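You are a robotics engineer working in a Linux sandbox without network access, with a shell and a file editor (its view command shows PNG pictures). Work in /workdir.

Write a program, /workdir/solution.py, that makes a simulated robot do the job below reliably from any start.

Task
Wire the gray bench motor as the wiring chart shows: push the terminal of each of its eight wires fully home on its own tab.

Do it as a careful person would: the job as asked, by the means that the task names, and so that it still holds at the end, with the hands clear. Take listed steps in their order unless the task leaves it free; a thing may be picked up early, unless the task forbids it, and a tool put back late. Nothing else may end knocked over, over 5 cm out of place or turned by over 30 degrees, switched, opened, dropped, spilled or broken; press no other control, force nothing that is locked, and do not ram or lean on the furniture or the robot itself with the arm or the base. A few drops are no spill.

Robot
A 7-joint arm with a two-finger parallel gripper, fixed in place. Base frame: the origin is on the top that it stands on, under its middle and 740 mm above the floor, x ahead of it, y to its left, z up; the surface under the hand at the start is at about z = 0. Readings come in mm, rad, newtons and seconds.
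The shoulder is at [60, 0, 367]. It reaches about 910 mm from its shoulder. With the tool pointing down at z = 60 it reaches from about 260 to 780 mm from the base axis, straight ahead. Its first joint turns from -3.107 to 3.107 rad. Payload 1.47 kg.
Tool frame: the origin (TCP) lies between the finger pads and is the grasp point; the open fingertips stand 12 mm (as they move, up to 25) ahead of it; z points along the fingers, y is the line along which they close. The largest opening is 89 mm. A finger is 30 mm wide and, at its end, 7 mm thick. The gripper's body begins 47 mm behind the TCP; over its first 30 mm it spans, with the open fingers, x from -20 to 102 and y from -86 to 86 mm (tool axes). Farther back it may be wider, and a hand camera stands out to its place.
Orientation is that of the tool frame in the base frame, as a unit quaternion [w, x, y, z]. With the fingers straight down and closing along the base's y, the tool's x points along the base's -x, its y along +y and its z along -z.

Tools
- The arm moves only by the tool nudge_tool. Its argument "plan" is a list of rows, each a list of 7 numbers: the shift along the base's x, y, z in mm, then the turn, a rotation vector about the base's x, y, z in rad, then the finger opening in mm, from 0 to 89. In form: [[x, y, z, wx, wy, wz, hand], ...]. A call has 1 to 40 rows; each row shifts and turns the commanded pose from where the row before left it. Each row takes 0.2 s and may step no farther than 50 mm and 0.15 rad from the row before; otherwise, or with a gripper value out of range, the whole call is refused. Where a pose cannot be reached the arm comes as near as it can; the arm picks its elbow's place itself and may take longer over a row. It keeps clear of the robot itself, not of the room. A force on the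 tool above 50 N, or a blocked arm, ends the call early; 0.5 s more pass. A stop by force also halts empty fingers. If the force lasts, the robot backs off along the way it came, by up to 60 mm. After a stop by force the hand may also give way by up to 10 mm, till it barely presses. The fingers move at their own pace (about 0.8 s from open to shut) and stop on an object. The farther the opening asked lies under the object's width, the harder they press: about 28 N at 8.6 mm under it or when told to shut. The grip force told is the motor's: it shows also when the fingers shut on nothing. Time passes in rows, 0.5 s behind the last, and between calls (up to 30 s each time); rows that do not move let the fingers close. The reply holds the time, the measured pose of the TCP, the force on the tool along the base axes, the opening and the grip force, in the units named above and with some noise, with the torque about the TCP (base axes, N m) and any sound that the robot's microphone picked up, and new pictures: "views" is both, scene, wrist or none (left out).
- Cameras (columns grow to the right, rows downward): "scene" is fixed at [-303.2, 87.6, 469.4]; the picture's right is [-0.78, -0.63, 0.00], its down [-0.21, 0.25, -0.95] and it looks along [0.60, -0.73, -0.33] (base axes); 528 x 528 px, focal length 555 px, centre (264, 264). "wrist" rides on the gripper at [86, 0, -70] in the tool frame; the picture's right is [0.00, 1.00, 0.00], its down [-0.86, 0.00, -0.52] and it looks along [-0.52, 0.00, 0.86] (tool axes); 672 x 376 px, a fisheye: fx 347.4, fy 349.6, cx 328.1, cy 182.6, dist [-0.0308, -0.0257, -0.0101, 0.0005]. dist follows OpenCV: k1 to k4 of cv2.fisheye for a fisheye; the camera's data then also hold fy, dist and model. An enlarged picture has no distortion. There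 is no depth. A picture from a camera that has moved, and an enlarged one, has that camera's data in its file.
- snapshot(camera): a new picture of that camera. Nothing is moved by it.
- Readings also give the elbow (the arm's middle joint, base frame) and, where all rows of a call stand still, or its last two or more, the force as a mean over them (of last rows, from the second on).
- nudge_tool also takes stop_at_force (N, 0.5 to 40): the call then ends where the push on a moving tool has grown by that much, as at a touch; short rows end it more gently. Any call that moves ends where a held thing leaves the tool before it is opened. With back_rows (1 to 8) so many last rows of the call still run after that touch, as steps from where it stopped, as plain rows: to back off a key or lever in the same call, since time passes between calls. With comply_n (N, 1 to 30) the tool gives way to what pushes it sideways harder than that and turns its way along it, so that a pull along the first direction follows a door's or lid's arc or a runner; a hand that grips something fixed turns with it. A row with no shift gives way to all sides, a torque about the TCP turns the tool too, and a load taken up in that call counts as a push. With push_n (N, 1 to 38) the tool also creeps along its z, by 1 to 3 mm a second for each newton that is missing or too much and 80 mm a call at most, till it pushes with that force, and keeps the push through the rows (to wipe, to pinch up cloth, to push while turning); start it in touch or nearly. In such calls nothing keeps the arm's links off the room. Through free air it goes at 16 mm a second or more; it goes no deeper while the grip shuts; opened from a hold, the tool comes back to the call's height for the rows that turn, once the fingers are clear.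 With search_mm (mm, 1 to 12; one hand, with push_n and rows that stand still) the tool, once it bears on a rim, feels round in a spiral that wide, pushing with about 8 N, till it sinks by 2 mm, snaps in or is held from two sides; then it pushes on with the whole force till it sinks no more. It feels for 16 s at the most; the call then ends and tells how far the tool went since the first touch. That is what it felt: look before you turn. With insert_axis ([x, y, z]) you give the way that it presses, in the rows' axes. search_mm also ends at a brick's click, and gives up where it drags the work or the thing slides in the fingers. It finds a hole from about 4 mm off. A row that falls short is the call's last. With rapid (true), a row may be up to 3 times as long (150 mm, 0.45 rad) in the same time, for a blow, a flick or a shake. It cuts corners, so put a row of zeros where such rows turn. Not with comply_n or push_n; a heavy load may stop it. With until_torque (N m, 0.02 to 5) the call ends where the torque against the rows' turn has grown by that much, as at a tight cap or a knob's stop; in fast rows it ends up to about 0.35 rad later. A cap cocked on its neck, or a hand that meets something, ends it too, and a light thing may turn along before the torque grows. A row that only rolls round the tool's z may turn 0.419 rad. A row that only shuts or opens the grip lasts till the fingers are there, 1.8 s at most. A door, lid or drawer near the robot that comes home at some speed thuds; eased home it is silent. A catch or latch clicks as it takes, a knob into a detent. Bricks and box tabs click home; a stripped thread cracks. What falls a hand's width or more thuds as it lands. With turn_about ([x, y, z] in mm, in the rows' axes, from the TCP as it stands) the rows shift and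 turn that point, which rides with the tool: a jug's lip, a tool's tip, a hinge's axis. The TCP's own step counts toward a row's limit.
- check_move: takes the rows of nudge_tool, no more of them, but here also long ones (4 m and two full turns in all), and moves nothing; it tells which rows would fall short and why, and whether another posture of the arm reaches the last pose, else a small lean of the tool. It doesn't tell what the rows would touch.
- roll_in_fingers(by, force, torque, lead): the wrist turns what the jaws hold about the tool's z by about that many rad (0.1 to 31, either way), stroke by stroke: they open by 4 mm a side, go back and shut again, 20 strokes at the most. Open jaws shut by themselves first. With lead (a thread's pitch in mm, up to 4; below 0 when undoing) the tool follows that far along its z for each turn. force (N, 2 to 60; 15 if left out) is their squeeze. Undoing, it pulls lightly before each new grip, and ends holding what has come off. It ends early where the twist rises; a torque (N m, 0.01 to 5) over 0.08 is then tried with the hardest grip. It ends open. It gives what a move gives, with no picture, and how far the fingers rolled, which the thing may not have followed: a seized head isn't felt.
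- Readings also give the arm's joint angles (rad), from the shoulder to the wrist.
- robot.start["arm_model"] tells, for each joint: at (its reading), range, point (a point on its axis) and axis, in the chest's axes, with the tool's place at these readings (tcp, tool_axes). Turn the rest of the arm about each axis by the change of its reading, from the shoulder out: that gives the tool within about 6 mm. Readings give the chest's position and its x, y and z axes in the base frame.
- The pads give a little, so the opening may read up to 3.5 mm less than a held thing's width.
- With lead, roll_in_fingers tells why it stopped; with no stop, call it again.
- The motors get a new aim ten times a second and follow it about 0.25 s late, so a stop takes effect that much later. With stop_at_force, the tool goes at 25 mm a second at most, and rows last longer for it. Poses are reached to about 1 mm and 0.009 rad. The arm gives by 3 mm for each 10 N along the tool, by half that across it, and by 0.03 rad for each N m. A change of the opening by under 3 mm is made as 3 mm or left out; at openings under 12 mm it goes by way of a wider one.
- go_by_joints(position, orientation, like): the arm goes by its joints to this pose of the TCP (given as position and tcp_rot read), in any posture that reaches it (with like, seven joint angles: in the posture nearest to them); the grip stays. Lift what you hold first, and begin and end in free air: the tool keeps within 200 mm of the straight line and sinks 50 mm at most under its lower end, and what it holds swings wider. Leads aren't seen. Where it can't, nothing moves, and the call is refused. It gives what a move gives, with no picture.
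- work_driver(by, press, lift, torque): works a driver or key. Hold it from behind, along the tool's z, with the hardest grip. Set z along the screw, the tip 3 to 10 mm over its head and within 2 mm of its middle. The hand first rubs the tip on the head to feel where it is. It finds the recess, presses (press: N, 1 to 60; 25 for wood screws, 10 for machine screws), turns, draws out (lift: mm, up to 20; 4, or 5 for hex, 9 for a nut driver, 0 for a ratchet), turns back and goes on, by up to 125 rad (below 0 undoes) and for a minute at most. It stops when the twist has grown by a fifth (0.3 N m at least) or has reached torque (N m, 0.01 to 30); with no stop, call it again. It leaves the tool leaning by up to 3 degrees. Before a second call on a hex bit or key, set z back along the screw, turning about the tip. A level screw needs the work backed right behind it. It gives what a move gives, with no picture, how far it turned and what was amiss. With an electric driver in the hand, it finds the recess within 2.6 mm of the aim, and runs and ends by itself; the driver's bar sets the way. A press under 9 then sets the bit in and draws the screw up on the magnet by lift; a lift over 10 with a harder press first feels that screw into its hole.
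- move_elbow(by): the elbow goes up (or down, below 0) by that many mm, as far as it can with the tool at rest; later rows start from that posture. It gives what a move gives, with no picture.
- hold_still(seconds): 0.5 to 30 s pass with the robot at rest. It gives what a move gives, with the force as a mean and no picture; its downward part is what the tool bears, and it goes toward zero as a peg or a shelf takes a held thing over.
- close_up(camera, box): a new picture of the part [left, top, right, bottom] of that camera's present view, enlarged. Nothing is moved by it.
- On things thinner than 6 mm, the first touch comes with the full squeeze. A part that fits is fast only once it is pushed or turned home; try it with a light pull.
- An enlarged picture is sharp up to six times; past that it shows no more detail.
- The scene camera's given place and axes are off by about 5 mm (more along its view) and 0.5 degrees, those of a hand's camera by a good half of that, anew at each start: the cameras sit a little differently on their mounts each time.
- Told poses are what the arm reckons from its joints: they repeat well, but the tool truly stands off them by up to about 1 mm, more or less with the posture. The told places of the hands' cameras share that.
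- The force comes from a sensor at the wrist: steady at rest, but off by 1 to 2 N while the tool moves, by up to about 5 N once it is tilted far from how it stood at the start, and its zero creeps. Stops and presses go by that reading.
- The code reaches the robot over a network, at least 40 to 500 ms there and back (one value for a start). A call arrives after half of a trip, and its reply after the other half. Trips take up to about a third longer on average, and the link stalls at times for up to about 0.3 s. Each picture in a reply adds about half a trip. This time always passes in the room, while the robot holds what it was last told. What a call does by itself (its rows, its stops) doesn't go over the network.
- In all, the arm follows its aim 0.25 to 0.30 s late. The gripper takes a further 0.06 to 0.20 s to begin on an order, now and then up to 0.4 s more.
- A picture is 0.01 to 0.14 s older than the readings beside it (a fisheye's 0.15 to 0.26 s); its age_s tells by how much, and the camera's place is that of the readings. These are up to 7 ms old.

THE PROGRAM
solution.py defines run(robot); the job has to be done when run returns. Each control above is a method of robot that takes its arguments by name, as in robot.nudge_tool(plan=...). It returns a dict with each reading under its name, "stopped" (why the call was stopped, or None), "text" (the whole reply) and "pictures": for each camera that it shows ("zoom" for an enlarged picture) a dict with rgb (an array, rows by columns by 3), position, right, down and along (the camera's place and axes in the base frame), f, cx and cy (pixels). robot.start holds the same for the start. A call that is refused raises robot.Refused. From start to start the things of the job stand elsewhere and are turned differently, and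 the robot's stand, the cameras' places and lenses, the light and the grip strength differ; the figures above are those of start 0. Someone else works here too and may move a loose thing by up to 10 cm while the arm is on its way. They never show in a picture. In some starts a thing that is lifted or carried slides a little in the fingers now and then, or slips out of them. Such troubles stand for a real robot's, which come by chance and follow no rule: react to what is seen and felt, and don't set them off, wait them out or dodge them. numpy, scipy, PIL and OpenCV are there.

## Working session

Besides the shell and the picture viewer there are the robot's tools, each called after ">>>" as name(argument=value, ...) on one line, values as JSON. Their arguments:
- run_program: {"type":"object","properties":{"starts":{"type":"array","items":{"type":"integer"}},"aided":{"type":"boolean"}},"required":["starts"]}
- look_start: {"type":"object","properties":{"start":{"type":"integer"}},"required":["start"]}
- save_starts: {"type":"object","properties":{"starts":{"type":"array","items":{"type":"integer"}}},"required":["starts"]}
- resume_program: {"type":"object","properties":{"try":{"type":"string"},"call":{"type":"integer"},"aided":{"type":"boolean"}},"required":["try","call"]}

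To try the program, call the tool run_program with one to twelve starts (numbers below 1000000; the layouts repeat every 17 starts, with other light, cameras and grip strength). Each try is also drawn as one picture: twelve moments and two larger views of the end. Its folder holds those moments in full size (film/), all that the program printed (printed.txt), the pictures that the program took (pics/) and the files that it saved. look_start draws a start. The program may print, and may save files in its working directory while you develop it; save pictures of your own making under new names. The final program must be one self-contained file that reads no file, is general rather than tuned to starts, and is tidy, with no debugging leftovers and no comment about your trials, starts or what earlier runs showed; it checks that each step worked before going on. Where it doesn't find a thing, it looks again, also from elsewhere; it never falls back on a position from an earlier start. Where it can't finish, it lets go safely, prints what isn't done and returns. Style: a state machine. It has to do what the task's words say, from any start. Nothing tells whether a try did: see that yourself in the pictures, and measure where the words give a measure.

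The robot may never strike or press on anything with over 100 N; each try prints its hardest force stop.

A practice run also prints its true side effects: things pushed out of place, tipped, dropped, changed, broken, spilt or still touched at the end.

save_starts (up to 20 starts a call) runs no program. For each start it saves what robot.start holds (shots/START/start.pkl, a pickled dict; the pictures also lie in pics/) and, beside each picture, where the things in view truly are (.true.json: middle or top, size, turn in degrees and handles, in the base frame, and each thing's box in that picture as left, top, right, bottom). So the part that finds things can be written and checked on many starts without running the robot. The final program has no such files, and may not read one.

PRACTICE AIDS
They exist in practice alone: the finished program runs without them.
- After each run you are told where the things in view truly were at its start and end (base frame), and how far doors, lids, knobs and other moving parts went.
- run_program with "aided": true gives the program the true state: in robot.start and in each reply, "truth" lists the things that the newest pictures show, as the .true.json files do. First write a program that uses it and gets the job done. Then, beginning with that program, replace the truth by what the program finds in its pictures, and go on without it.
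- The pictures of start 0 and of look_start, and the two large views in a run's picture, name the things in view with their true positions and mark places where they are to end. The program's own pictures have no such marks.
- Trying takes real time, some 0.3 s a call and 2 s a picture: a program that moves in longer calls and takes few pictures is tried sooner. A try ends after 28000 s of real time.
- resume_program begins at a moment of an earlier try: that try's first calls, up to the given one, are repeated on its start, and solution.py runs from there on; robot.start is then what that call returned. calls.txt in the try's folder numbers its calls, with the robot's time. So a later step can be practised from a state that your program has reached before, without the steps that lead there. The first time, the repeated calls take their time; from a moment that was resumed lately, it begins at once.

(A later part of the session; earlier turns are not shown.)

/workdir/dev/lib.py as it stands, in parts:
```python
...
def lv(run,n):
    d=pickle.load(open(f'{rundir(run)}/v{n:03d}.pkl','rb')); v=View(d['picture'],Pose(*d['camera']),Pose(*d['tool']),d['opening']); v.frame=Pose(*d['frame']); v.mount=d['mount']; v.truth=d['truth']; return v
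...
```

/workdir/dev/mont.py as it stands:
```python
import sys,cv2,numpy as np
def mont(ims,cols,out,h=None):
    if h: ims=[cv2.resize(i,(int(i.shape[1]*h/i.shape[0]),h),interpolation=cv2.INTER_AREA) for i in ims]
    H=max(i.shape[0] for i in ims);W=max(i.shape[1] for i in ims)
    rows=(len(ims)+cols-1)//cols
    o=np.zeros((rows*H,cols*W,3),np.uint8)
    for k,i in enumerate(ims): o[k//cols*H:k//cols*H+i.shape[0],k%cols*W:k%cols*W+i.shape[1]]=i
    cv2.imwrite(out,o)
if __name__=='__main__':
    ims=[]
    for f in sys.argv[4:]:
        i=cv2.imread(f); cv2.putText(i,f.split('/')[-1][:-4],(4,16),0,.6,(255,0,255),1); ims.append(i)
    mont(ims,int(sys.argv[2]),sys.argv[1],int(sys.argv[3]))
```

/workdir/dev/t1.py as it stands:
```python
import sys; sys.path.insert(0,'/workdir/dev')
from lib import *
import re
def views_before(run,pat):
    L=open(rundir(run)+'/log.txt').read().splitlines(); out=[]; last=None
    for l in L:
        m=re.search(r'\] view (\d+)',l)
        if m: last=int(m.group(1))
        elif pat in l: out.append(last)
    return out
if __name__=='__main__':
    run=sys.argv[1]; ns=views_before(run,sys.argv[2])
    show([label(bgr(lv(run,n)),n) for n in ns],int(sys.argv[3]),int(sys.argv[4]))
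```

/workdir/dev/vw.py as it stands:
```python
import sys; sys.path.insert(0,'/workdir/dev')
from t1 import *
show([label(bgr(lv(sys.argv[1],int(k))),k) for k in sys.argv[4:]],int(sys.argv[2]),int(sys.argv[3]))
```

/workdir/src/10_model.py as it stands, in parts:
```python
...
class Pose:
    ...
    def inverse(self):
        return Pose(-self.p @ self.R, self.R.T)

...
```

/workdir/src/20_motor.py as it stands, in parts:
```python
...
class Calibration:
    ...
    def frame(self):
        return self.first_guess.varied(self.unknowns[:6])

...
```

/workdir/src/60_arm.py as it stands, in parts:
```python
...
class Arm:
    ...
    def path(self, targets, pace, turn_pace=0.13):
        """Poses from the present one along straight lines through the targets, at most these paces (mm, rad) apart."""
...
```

```bash
cd /workdir; awk '/== carry 3/,/== survey/' runs/024_start33/log.txt | cut -c1-150; grep '\] seat' runs/024_start33/log.txt | cut -c1-170; python dev/vw.py 024_start33 3 440 57 58 59
```

```text
[405s c265] == carry 3
   c266 n32 w0 [-47.8 -48.5  77.7] yaw0.2 tilt2.0 F [0.1 0.1 0.2] 10.9 28.4 j0.0,0.1,0.9,1.8  
[416s c268] view 44
[416s c268] agreement 0.94 [0.25 0.   0.  ] [-0.  0.]
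[416s c268] hold [-12.     0.    23.28] [-12.25   0.    23.28] 10.9 ('TRUE', array([-12.28,   0.28,  23.97]), 92)
[416s c268] == push 3
   c269 n2 w0 [-40.5 -47.8  78. ] yaw-0.2 tilt1.9 F [-0.2  0.2 -0. ] 10.9 27.8 j0.0,0.1,0.9,1.9  
   c271 n8 w0 [-32.2 -47.9  78.2] yaw-0.4 tilt1.5 F [-7.9  2.5  2.7] 10.9 28.4 j0.0,0.1,0.9,1.9  
   c272 n3 w0 [-30.9 -47.9  78.4] yaw-0.2 tilt1.4 F [-10.5   1.4   1.4] 10.9 28.5 j0.0,0.1,0.9,1.9  
   c273 n3 w0 [-30.4 -48.1  78.1] yaw-0.1 tilt2.1 F [-13.9   1.7   2. ] 10.9 27.9 j0.0,0.1,0.9,1.9  
   c274 n3 w0 [-27.9 -48.1  78.3] yaw0.0 tilt1.8 F [-14.7   1.5   1. ] 10.9 27.7 j0.0,0.1,0.9,1.9  
   c275 n3 w0 [-27.5 -48.1  78.4] yaw-0.2 tilt1.5 F [-18.9   1.5   1.9] 10.9 28.1 j0.0,0.1,0.9,1.9  
   c276 n3 w0 [-27.4 -48.1  78.3] yaw-0.2 tilt2.1 F [-21.7   0.3   1.3] 10.9 28.0 j0.0,0.1,0.9,1.9 snap 
   c277 n5 w0 [-27.4 -48.3  78.4] yaw0.1 tilt2.0 F [-3.5  2.4  3.2] 10.9 27.8 j0.0,0.1,0.9,1.9  
   c278 n1 w0 [-28.  -48.1  78.3] yaw0.1 tilt2.2 F [ 2.  -1.2  0.7] 10.9 28.4 j0.0,0.1,0.9,1.9  
[434s c278] pushed True [-1.5  -0.28 -0.07] pull 5.5 0.6 [ 2.  -1.2  0.7]
   c279 n1 w0 [-29.1 -48.2  78.4] yaw0.0 tilt1.8 F [-3.   1.1  2.5] 10.9 28.2 j0.0,0.1,0.9,1.9  
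[435s c279] == release 3
   c280 n1 w17 [-26.4 -47.6  77.6] yaw0.0 tilt2.1 F [-0.9  0.3  0.7] 16.6 0.0 j0.0,0.1,0.9,1.9  
   c281 n12 w17 [-52.6 -51.9 115.5] yaw-0.0 tilt2.2 F [0.  0.2 0.1] 16.6 0.1 j0.0,0.1,0.9,1.8  
[439s c281] == withdraw 3
   c283 n13 w17 [-54.6 -59.1 177. ] yaw-0.0 tilt2.2 F [0.  0.2 0. ] 16.6 0.1 j0.0,0.1,1.1,1.8  
   c284 n1 w17 [-57.6 -67.8 184.2] yaw-0.2 tilt-0.2 F [0.1 0.2 0.1] 16.6 0.0 j-0.0,0.0,0.9,1.9  
[444s c284] == survey 3
[631s c388] seat [-13.5  45.   56. ] (array([ 0.55, -0.02, -0.06]), array([-0.1,  1.5, -0. ])) 0.95
[631s c388] seat [-13.5  15.   56. ] (array([ 0.78, -0.01,  0.06]), array([0.2, 1.3, 0.1])) 0.92
[631s c388] seat [-13.5 -15.   56. ] (array([0.29, 0.04, 0.53]), array([ 0. ,  0.6, -0.4])) 0.95
[631s c388] seat [-13.5 -45.   56. ] (array([ 0.75,  0.04, -0.02]), array([-0.4,  0.7,  0.1])) 0.74
[1004s c583] seat [-13.5  45.   56. ] (array([ 0.47,  0.01, -0.13]), array([-0.7,  1.3,  0.1])) 0.87
[1004s c583] seat [-13.5  15.   56. ] (array([-0.09, -0.04, -0.14]), array([0.5, 0.6, 0.3])) 0.9
[1004s c583] seat [-13.5 -15.   56. ] (array([-0.15, -0.02,  0.18]), array([-0.2, -1. , -0.4])) 0.87
[1004s c583] seat [-13.5 -45.   56. ] (array([-2.88,  0.07, -0.13]), array([-0.5,  0.9,  0. ])) 0.72
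[1004s c583] seat [-13.5  58.   98. ] (array([-0.01, -0.14, -0.15]), array([ 0.5,  0.9, -0.3])) 0.82
[1004s c583] seat [-13.5  28.   98. ] (array([ 0.36, -0.03,  0.05]), array([ 0.2, -0.2,  0.6])) 0.91
[1004s c583] seat [-13.5  -2.   98. ] (array([ 0.39, -0.04,  0.03]), array([ 0.1, -0.1,  0.1])) 0.88
[1004s c583] seat [-13.5 -34.   98. ] (array([-0.03, -0.02, -0.01]), array([ 0.3, -0.6,  0.1])) 0.91
```

View /workdir/v/a.png

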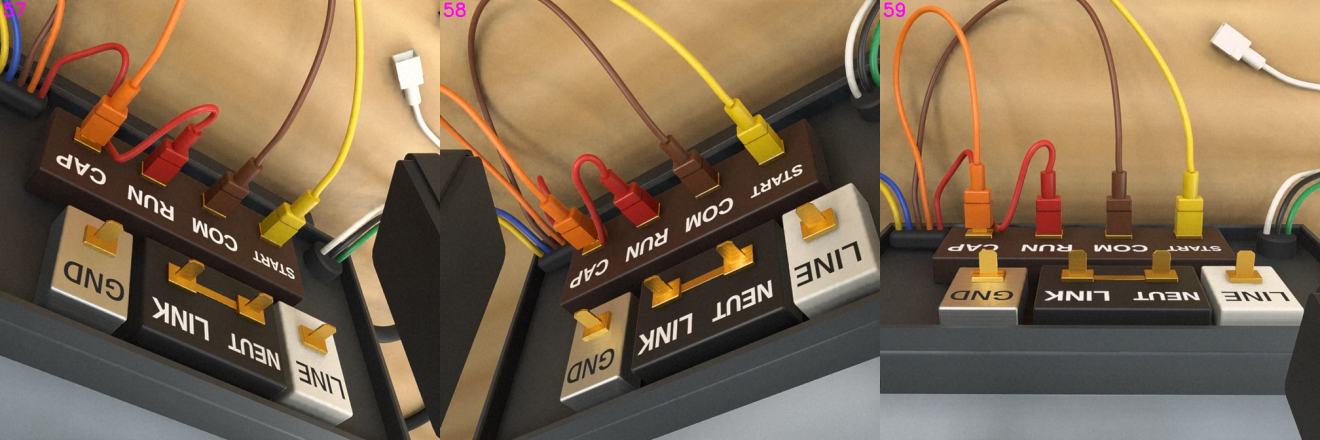

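```bash
cd /workdir; python dev/vw.py 024_start33 4 330 22 23 27 34 35 38 40 44; cat > dev/wr.py <<'E'
import sys; sys.path.insert(0,'/workdir/dev')
from lib import *
run,name=sys.argv[1:3]
for n in sys.argv[3:]:
    v=lv(run,int(n))
    for t in v.truth:
        if t['name']==name+' motor wire': print(n,' '.join('(%d,%d,%d)'%tuple(p) for p in v.frame.inverse()(t['corners']).round()))
E
python dev/wr.py 024_start33 red 22 34 36 37 38; python dev/wr.py 024_start31 red 18 22 24 25 26;  python dev/wr.py 024_start29 red 18 22 24 25 26; sed -n '/c119\] == approach/,/c200/p' runs/024_start33/log.txt | grep -v 'w89\|== \|view\|loose\| plan' | cut -c1-150
```

```text
22 (-68,-76,2) (-46,-89,4) (5,-66,40) (-32,-38,3)
34 (-74,-45,9) (-43,-66,12) (5,-66,40) (-53,4,4)
36 (-79,-47,24) (-8,-68,38) (5,-66,40) (-59,2,33)
37 (-79,-39,24) (-8,-68,37) (5,-66,40) (-59,-13,55)
38 (-69,-29,28) (-15,-67,36) (5,-66,40) (-33,-13,56)
18 (-67,-104,2) (-48,-102,5) (5,-66,40) (-49,-51,3)
22 (-79,-80,1) (5,-66,40) (5,-66,40) (-79,-24,3)
24 (-86,-78,23) (5,-66,40) (5,-66,40) (-79,-24,34)
25 (-85,-45,33) (-8,-68,38) (5,-66,40) (-58,-14,53)
26 (-75,-32,38) (-15,-67,37) (5,-66,40) (-30,-14,55)
18 (-63,-104,2) (-44,-106,4) (4,-66,40) (-38,-55,3)
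22 (-101,-25,3) (4,-66,40) (4,-66,40) (-102,-16,3)
24 (-103,-26,33) (4,-66,40) (4,-66,40) (-104,-16,34)
25 (-83,-44,31) (-9,-68,37) (4,-66,40) (-58,-13,53)
26 (-72,-34,33) (-46,-63,25) (4,-66,40) (-31,-14,55)
   c120 n4 w35 [-86.8 -25.9 185.1] yaw2.0 tilt0.0 F [-0.5  0.   0.4] 35.2 0.0 j0.1,-0.0,0.8,1.9  
   c121 n21 w35 [-56.7 -25.9  86.6] yaw2.3 tilt24.2 F [ 0.1 -0.5  0.1] 35.2 0.0 j0.4,0.4,0.5,1.4  
[171s c123] close look [-33.26 -24.12   3.29] 94.1 [-0.59 -0.12 -0.  ] [0.94 0.9 ] free [-32.67 -24.06   2.79] [94. -0.  2.] [0.94 0.96]
[171s c124] replan 2 False ('ends', 70, 35.0, [10.6, 0.0, 24.0], [0.41, 0.03])
   c125 n12 w35 [-38.6 -25.   39.5] yaw4.0 tilt24.2 F [-0.  -0.7  0.2] 35.2 0.0 j0.4,0.3,0.5,1.4  
   c127 n6 w35 [-33.9 -25.1  29.6] yaw4.4 tilt23.8 F [ 0.2 -0.8  1.7] 35.5 0.1 j0.4,0.3,0.5,1.4  
[180s c127] down [-0.54 -0.98  0.12]
   c128 n1 w22 [-33.3 -24.4  31.8] yaw4.5 tilt23.8 F [-0.8  0.2  4.3] 22.1 2.0 j0.4,0.3,0.5,1.4  
   c129 n1 w22 [-33.1 -24.6  31.8] yaw4.5 tilt23.9 F [-0.4  0.4  5.4] 22.4 2.1 j0.4,0.3,0.5,1.4  
   c131 n13 w22 [-58.3 -26.9  86.1] yaw4.4 tilt23.8 F [-0.  -0.5 -0. ] 21.8 0.1 j0.4,0.3,0.6,1.4  
   c132 n4 w22 [-85.8 -28.9 185.5] yaw4.4 tilt-0.1 F [-0.2  0.1 -0.1] 21.8 0.0 j0.1,-0.1,0.8,1.8  
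   c146 n4 w35 [-84.5 -27.6 184.3] yaw3.1 tilt0.2 F [-0.3  0.3  0.3] 34.9 0.0 j-0.0,0.0,0.8,1.8  
   c147 n21 w35 [-56.2 -26.1  86.3] yaw3.7 tilt24.1 F [-0.2 -0.6 -0.3] 34.9 0.0 j0.3,0.5,0.6,1.3  
[211s c149] close look [-31.59 -24.79   3.3 ] 94.2 [-0.23  0.12 -0.  ] [0.94 0.95] free [-31.25 -24.76   3.01] [94. -0. -0.] [0.94 0.96]
[211s c150] replan 2 False ('ends', 160, 35.0, [10.6, 0.0, 24.0], [0.41, 0.03])
   c151 n12 w35 [-37.6 -25.1  39.8] yaw4.0 tilt23.8 F [-0.  -0.4  0.2] 34.9 0.0 j0.3,0.5,0.5,1.3  
   c153 n6 w35 [-31.9 -25.3  30.1] yaw4.5 tilt23.8 F [ 0.3 -0.2  1. ] 34.9 0.0 j0.3,0.5,0.5,1.3  
[219s c153] down [-0.2  -0.51  0.62]
   c154 n1 w22 [-32.  -26.1  32.3] yaw4.5 tilt23.8 F [-0.8  0.6  3.7] 22.1 0.7 j0.3,0.5,0.5,1.3  
   c155 n1 w22 [-32.  -26.1  32.4] yaw4.5 tilt23.8 F [-1.1  0.8  5.3] 22.1 1.0 j0.3,0.5,0.5,1.3  
   c157 n13 w22 [-56.5 -26.2  86.4] yaw4.5 tilt23.8 F [ 0.4 -0.4  0.2] 21.8 0.1 j0.3,0.5,0.6,1.3  
   c158 n4 w22 [-84.5 -28.8 185.3] yaw4.3 tilt0.1 F [-0.1  0.1 -0.2] 21.8 0.1 j-0.0,0.0,0.8,1.8  
   c172 n4 w35 [-82.6 -28.  184.9] yaw1.5 tilt0.1 F [-0.1  0.   0.2] 34.9 0.0 j-0.2,0.1,0.8,1.8  
   c173 n21 w35 [-55.3 -27.9  86.9] yaw1.8 tilt24.0 F [-0.  -0.4  0.2] 34.9 0.1 j0.2,0.6,0.6,1.3  
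[251s c175] close look [-30.15 -26.9    3.29] 93.1 [-0.2  -0.37 -0.  ] [0.94 0.95] free [-29.77 -26.85   2.97] [93.  0.  0.] [0.94 0.96]
[251s c176] replan 2 False ('ends', 250, 35.0, [10.6, 0.0, 24.0], [0.41, 0.02])
   c177 n12 w35 [-35.9 -26.7  39.8] yaw3.0 tilt24.0 F [-0.  -0.5  0.3] 34.9 0.2 j0.2,0.6,0.5,1.2  
   c179 n6 w35 [-30.6 -27.3  29.8] yaw2.9 tilt24.0 F [-0.2 -0.9  1.2] 35.2 0.3 j0.2,0.6,0.5,1.2  
[259s c179] down [-0.35 -0.4   0.32]
   c180 n1 w22 [-30.7 -27.2  29.8] yaw3.4 tilt24.0 F [-1.3  0.6  4.6] 26.2 15.2 j0.2,0.6,0.5,1.2  stopped in row 1: the held thing left the tool; the 
[261s c180] rest [-70.   30.    3.3] 94
   c182 n18 w22 [-73.2  30.3  37.8] yaw4.7 tilt23.9 F [ 0.2 -0.6  0.3] 26.9 16.3 j0.2,0.7,0.4,1.1  
   c183 n3 w22 [-70.7  29.6  30. ] yaw4.6 tilt24.3 F [-0.  -0.6  0.5] 26.9 16.6 j0.2,0.7,0.4,1.0  stopped in row 3: the force on the tool changed by a
   c184 n1 w33 [-70.2  30.1  30. ] yaw4.4 tilt23.9 F [ 0.2 -0.5  0.5] 33.3 0.0 j0.2,0.7,0.4,1.1  
   c186 n13 w33 [-95.4  27.3  87.3] yaw4.3 tilt23.9 F [ 0.1 -0.4  0.5] 33.3 0.1 j0.2,0.7,0.6,1.1  
   c187 n4 w33 [-122.    25.2  184.9] yaw4.3 tilt0.3 F [ 0.2 -0.1  0.2] 33.3 0.1 j-0.1,0.1,0.7,1.7  
```

View /workdir/v/a.png

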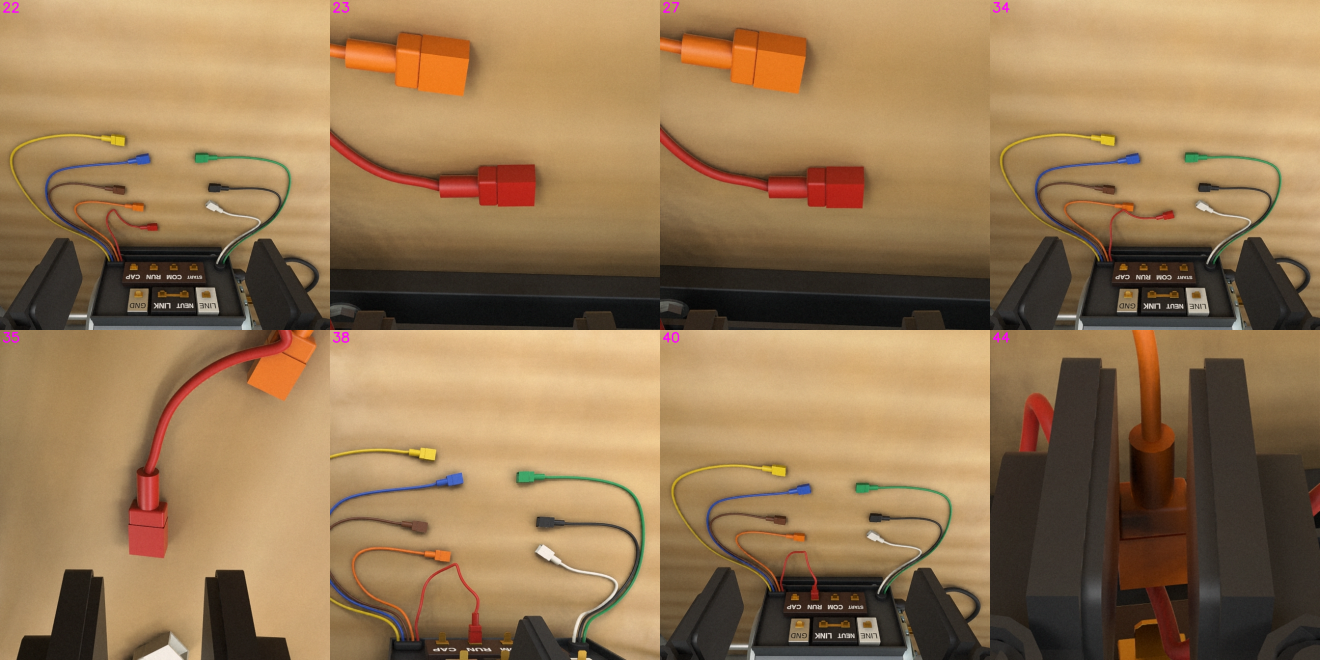

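```bash
cd /workdir; python dev/vw.py 024_start33 4 330 41 42 43 45; python dev/wr.py 024_start33 red 40 41 42 43 44 45; python dev/wr.py 024_start33 orange 40 43 44; awk '/== approach 3/,/== carry/' runs/024_start33/log.txt | grep -v '== \|view' | cut -c1-150; grep -h 'sweep' runs/024*/log.txt | wc -l;  python dev/sm.py '024*' '023*' | grep 'sweep\|#' | cut -c1-90 | tr '\n' '|'
```

```text
40 (-69,-29,28) (-15,-67,36) (5,-66,40) (-33,-13,56)
41 (-69,-29,28) (-15,-67,36) (5,-66,40) (-33,-13,56)
42 (-67,-29,26) (-18,-67,36) (5,-66,40) (-33,-13,56)
43 (-72,-35,53) (-11,-68,37) (5,-66,40) (-33,-13,56)
44 (-42,-16,58) (-39,-62,35) (5,-66,40) (-30,-14,56)
45 (-39,-15,57) (-14,-66,37) (5,-66,40) (-27,-15,56)
40 (-78,-127,2) (-43,-127,2) (5,-71,40) (-77,-58,3)
43 (-79,-126,11) (-44,-122,2) (5,-71,40) (-73,-58,34)
44 (-97,-67,25) (-88,-88,11) (5,-71,40) (5,-71,40)
   c248 n13 w14 [-59.2 -58.9 183.6] yaw82.6 tilt0.0 F [ 0.1 -0.1 -0.4] 14.4 0.1 j0.3,-0.2,0.9,0.6  
   c249 n20 w14 [-66.3 -57.   90.3] yaw82.5 tilt-0.2 F [ 0.   0.2 -0.2] 14.4 0.0 j0.2,-0.3,0.8,0.7  
[385s c251] close look [-76.1  -44.17   3.3 ] 83.7 [-0.49 -0.18  0.  ] [0.92 0.73] free [-76.12 -44.18   3.13] [84.  1.  3.] [0.92 0.73]
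[385s c252] replan 3 True ('sides', 53, 17.0, [-12.0, 0.0, 24.2], [-0.12, 0.01])
[385s c252] sweep [-6.  0.  0.]
   c253 n2 w2 [-72.4 -56.9  95. ] yaw83.5 tilt-0.3 F [ 0.   0.6 -0.2] 0.0 21.1 j0.2,-0.3,0.8,0.7  
   c254 n15 w2 [-74.1 -57.   34.2] yaw83.5 tilt0.1 F [ 0.1 -0.  -0.2] 0.0 20.4 j0.2,-0.4,0.7,0.7  
   c255 n1 w17 [-74.3 -57.1  34.3] yaw83.5 tilt0.1 F [ 0.   0.1 -0.3] 16.6 0.1 j0.2,-0.4,0.7,0.7  
[394s c257] devlook ('TRUE', array([-12.44,  -0.88,  31.86]), 90)
   c259 n2 w17 [-73.7 -56.4  28.3] yaw84.0 tilt0.1 F [-0.1  0.   0.1] 16.6 0.0 j0.2,-0.4,0.7,0.7  
   c260 n10 w17 [-74.8 -56.5  26.4] yaw83.5 tilt0.1 F [0.  0.4 0.5] 16.6 0.1 j0.2,-0.4,0.7,0.7  stopped in row 9: the force on the tool changed by as 
   c261 n1 w17 [-74.8 -56.6  26.4] yaw83.5 tilt0.1 F [0.1 0.4 0.2] 16.6 0.1 j0.2,-0.4,0.7,0.7  
[400s c261] down [-0.26 -0.21 -0.9 ]
   c262 n1 w0 [-74.8 -56.5  26.4] yaw83.5 tilt0.1 F [0.1 0.2 0.1] 10.9 28.0 j0.2,-0.4,0.7,0.7  
   c263 n6 w0 [-70.7 -56.7  57. ] yaw83.5 tilt0.1 F [-0.1  0.2 -0.3] 10.9 27.7 j0.2,-0.4,0.8,0.7  
[405s c265] agreement 0.91 [0. 0. 0.] [-0.  0.]
[405s c265] hold [-12.     0.    23.28] [-12.     0.    23.28] 10.9 ('TRUE', array([-12.34,  -0.51,  23.39]), 90)
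9
# 024_start18|# 024_start19|# 024_start20|c138 v25 t3 plug s17 w19 x-12 sweep-12,-6 snap0.4,-0.1,-0.3 U|# 024_start21|c192 v33 t3 plug s11 w17 x-12 sweep-6,0 snap0.2,0.2,-0.4 E|# 024_start22|# 024_start24|c104 v21 t3 plug s33 w14 x-12 sweep-6,0 snap0.6,0.2,-0.4 E|# 024_start25|c134 v25 t3 plug s6 w17 x-12 sweep-6,0 snap0.4,0.0,-0.1 E|c335 v53 t4 plug s8 w17 x8 sweep-24,0 BLOCKED stopped in row 3: the force on the tool chan|c381 v57 t4 plug s13 w17 x8 sweep-12,0 BLOCKED stopped in row 3: the force on the tool cha|# 024_start28|# 024_start29|c164 v29 t3 plug s19 w17 x-12 sweep-12,0 snap-0.3,-0.5,-0.3|c427 v65 t4 plug s31 w19 x8 sweep-24,0 snap-1.1,-0.2,-1.2|# 024_start30|# 024_start31|# 024_start33|c247 v41 t3 plug s53 w17 x-12 lean-0.12,0.01 sweep-6,0 down-0.9 snap-1.5,-0.3,-0.1|# 023_start0|c87 v19 t2 plug s24 w17 x-12 lean0.07,-0.0 sweep-6,-18 snap0.5,0.6,-0.3 pull2.7/0.1 E|c137 v26 t3 plug s18 w14 x-12 sweep-12,0 down-0.89 snap0.9,0.3,0.3|c366 v63 t5 plug s17 w17 x8 lean0.07,-0.02 sweep-12,6 hold0.64 x1.5 p2 r0 snap3.4,-0.1,1.9|c415 v70 t4 plug s5 w17 x8 sweep-12,0 snap-0.2,0.2,-0.3|# 023_start10|# 023_start4|c89 v19 t2 move ends95 w35 x10 lean0.5,0.03 sweep-30,-6|c151 v28 t2 move ends172 w35 x10 lean0.49,0.08 sweep-12,0|# 023_start9|c59 v15 t5 move ends69 w35 x10 lean0.31,-0.01 sweep-18,0 rest-58,108 U|
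```

View /workdir/v/a.png

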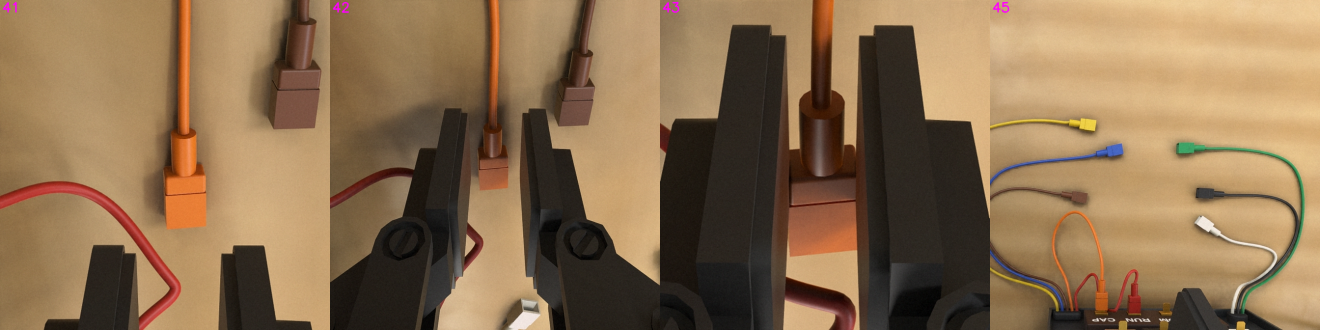

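```bash
cd /workdir; for f in runs/02[34]*/log.txt; do grep -B2 ' n1 w22' $f | grep -A2 ' w35' | cut -c1-105 | awk -v f=${f:5:11} '/w35/{a=$0} /down/{d=$0} /w22/{sub(/.*tilt/,"",a); sub(/.*down/,"",d); sub(/ j.*/,"",a); s=$0; sub(/.*w22/,"",s); sub(/ j.*/,"",s); print f,a,d,s}'; done; sed -n '/c119\] == approach/,/c131/p' runs/024_start21/log.txt | grep -v 'w89\|== \|view\|loose\| plan' | cut -c1-150; grep ' plan 0\|loose' runs/024_start29/log.txt | sed -n '6,16p' | cut -c1-180;  awk '/== lift 4/,/== survey/' runs/024_start18/log.txt | grep 'hold\|agree\|pushed' | cut -c1-150; python dev/vw.py 024_start18 3 330 49 50 51
```

```text
023_start0/ 12.4 F [-0.3  0.2  0.2] 34.4 0.1  [-0.31  0.31  0.84]  [-44.7  51.9  30. ] yaw-5.7 tilt12.4 F [-0.2 -0.2  0.8] 27.3 12.9
023_start10 24.1 F [ 0.4 -0.1 -0.1] 34.8 0.1  [-1.13 -0.24  0.58]  [-34.6  32.2  30.2] yaw1.9 tilt24.1 F [ 0.4 -0.2  0.1] 26.9 16.1
023_start4/ 29.7 F [-0.3  0.   0.8] 34.8 0.1  [-0.24 -0.3   0.37]  [-29.5 -83.   29.5] yaw3.9 tilt29.6 F [-0.8 -0.7  0.8] 22.4 1.1
023_start4/ 30.1 F [-0.5  0.   0.7] 34.8 0.1  [-0.47  0.    0.37]  [-32.  -84.1  30.4] yaw9.4 tilt30.1 F [-0.9 -0.3  1.6] 22.0 0.6
023_start9/ 17.8 F [-0.2  0.2  1. ] 35.0 0.8  [ 0.62 -0.02 -0.18]  [-31.5  81.3  29.6] yaw-1.7 tilt17.8 F [-0.3 -0.1  1.5] 27.4 16.6
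023_start9/ 23.9 F [0.1 0.1 1.2] 35.7 0.2  [ 0.07 -0.31  0.48]  [-34.9 -27.   30. ] yaw-7.4 tilt24.0 F [-0.3 -0.1  2.2] 27.7 16.5
024_start19 11.8 F [-0.4 -0.1  1. ] 35.2 0.6  [-0.28 -0.13  0.48]  [-45.5  55.3  29.6] yaw2.4 tilt11.9 F [-0.3 -0.1  1.7] 27.2 16.3
024_start19 18.2 F [-0.6  0.   1.9] 35.2 0.0  [-0.23 -0.6   0.71]  [-36.  -36.6  30.1] yaw7.2 tilt18.1 F [-0.9 -0.2  2.4] 27.2 16.8
024_start21 30.2 F [-0.6  0.1  1.9] 34.9 0.1  [-0.1  -0.48  0.95]  [-28.8 -83.   30.3] yaw3.8 tilt30.2 F [-0.5 -0.3  2.4] 27.5 11.7
024_start29 17.9 F [-0.1 -0.4  0.5] 35.2 0.4  [ 0.09 -0.67  0.65]  [-34.8 -41.7  30. ] yaw-2.4 tilt17.9 F [0. 0. 2.] 27.2 13.8
024_start31 17.8 F [-0.3 -0.   1. ] 35.1 0.0  [-0.71  0.41  0.19]  [-32.8  67.2  29.7] yaw0.1 tilt17.8 F [-0.6  0.1  2.2] 27.3 13.3
024_start31 12.2 F [-0.2 -0.   1.3] 34.7 0.0  [-0.02 -0.39  0.68]  [-43.5 -38.4  29.9] yaw-7.3 tilt12.2 F [-0.1 -0.1  1.6] 27.3 12.3
024_start33 18.1 F [ 0.2 -0.4  0.5] 34.9 0.0  [ 0.29 -0.05  0.51]  [-34.8  62.9  30.6] yaw-4.9 tilt18.1 F [-0.1 -0.2  2.1] 27.2 15.9
024_start33 23.8 F [ 0.2 -0.8  1.7] 35.5 0.1  [-0.54 -0.98  0.12]  [-33.3 -24.4  31.8] yaw4.5 tilt23.8 F [-0.8  0.2  4.3] 22.1 2.0
024_start33 23.8 F [ 0.3 -0.2  1. ] 34.9 0.0  [-0.2  -0.51  0.62]  [-32.  -26.1  32.3] yaw4.5 tilt23.8 F [-0.8  0.6  3.7] 22.1 0.7
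024_start33 24.0 F [-0.2 -0.9  1.2] 35.2 0.3  [-0.35 -0.4   0.32]  [-30.7 -27.2  29.8] yaw3.4 tilt24.0 F [-1.3  0.6  4.6] 26.2 15.2
   c120 n11 w21 [-55.7 -82.6 184.1] yaw70.8 tilt-0.4 F [-0.3 -0.3 -0.6] 20.8 0.1 j-0.1,0.0,0.9,0.7  
   c121 n20 w21 [-53.6 -74.8  88.9] yaw71.4 tilt6.1 F [ 0.2 -0.2  0.1] 20.8 0.1 j0.0,0.1,0.8,0.6  
[171s c123] close look [-43.69 -52.66   3.3 ] 68.1 [ 1.94  4.   -3.  ] [0.55 0.63] free [-45.67 -56.41   6.48] [72. 13. 24.] [0.93 0.97]
[171s c124] replan 2 True ('sides', 101, 21.0, [-11.9, 0.0, 22.3], [0.04, 0.12])
   c125 n11 w21 [-53.5 -72.6  57.7] yaw72.0 tilt7.2 F [ 0.1  0.1 -0.4] 20.8 0.1 j0.0,0.1,0.7,0.6  stopped in row 9: the force on the tool changed by a
[175s c125] BLOCKED stopped in row 9: the force on the tool changed by as much as was asked; the commanded pose now lies on the row's line, as far alo
   c126 n1 w21 [-53.5 -72.8  58. ] yaw72.0 tilt7.2 F [ 0.  -0.  -0.5] 20.8 0.2 j0.0,0.1,0.7,0.6  
   c128 n13 w21 [-56.  -80.7 118.5] yaw71.8 tilt7.2 F [ 0.  -0.1 -0.6] 20.8 0.1 j0.0,0.1,0.9,0.6  
   c129 n3 w21 [-59.2 -87.8 185.2] yaw71.8 tilt0.2 F [ 0.3  0.  -0.4] 20.8 0.2 j-0.0,0.0,0.9,0.6  
[358s c260] loose {0: (-172, -47, 3, 95, 0, 0), 5: (-54, 69, 3, -86, 0, 0), 4: (-84, 47, 3, -94, 0, 0), 6: (-150, -86, 3, 87, 0, 0), 7: (-171, 68, 3, -96, 0, 0)}
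[358s c260] plan 0 True 170 None
[358s c261] plan 0 False 230 ('sides', 0, 17.0, [-4.5, 0.0, 22.3], [0.0, 0.0])
[405s c291] loose {0: (-172, -37, 3, 94, 0, 0), 5: (-54, 68, 3, -84, 0, 0), 4: (-84, 46, 3, -94, 0, 0), 6: (-152, -79, 3, 87, 0, 0), 7: (-171, 68, 3, -97, 0, 0)}
[405s c291] plan 0 True 290 None
[405s c292] plan 0 False 190 ('sides', 0, 17.0, [-4.5, 0.0, 22.3], [0.0, 0.0])
[450s c322] loose {0: (-183, -37, 3, 99, 0, 0), 5: (-54, 68, 3, -84, 0, 0), 4: (-84, 47, 3, -94, 0, 0), 6: (-152, -78, 3, 87, 0, 0), 7: (-171, 68, 3, -97, 0, 0)}
[450s c323] plan 0 True 410 ('sides', 0, 17.0, [-12.0, -0.0, 22.3], [0.0, 0.0])
[536s c381] loose {5: (-54, 68, 3, -84, 0, 0), 4: (-84, 47, 3, -94, 0, 0), 6: (-155, -71, 3, 87, 0, 0), 7: (-171, 68, 3, -97, 0, 0)}
[616s c426] loose {4: (-84, 47, 3, -94, 0, 0), 6: (-155, -71, 3, 88, 0, 0), 7: (-171, 68, 3, -97, 0, 0)}
[699s c474] loose {6: (-155, -71, 3, 88, 0, 0), 7: (-171, 68, 3, -97, 0, 0)}
[512s c315] agreement 0.86 [ 3.72  0.   -0.26] [14.  0.]
[512s c315] hold [ 7.5   0.   21.88] [11.22  0.   22.14] 10.4 ('TRUE', array([ 7.85,  0.02, 26.08]), 102)
[525s c319] agreement 0.75 [0. 0. 0.] [-0.  0.]
[525s c319] hold [11.22  0.   22.14] [11.22  0.   22.14] 10.8 ('TRUE', array([ 7.35, -0.28, 26.4 ]), 94)
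[543s c331] pushed False [ 4.95 -0.67 -3.03] pull 2.6 2.9 [ 0.1 -0.7  0.1]
[548s c335] agreement 0.69 [-3.75  0.    0.07] [4. 0.]
[548s c335] hold [11.22  0.   22.14] [ 7.56  0.   22.98] 10.4 ('TRUE', array([ 3.87, -0.01, 27.39]), 99)
[563s c345] pushed True [ 5.3  -0.28  1.89] pull 4.6 0.1 [ 2.5 -3.  -3.3]
```

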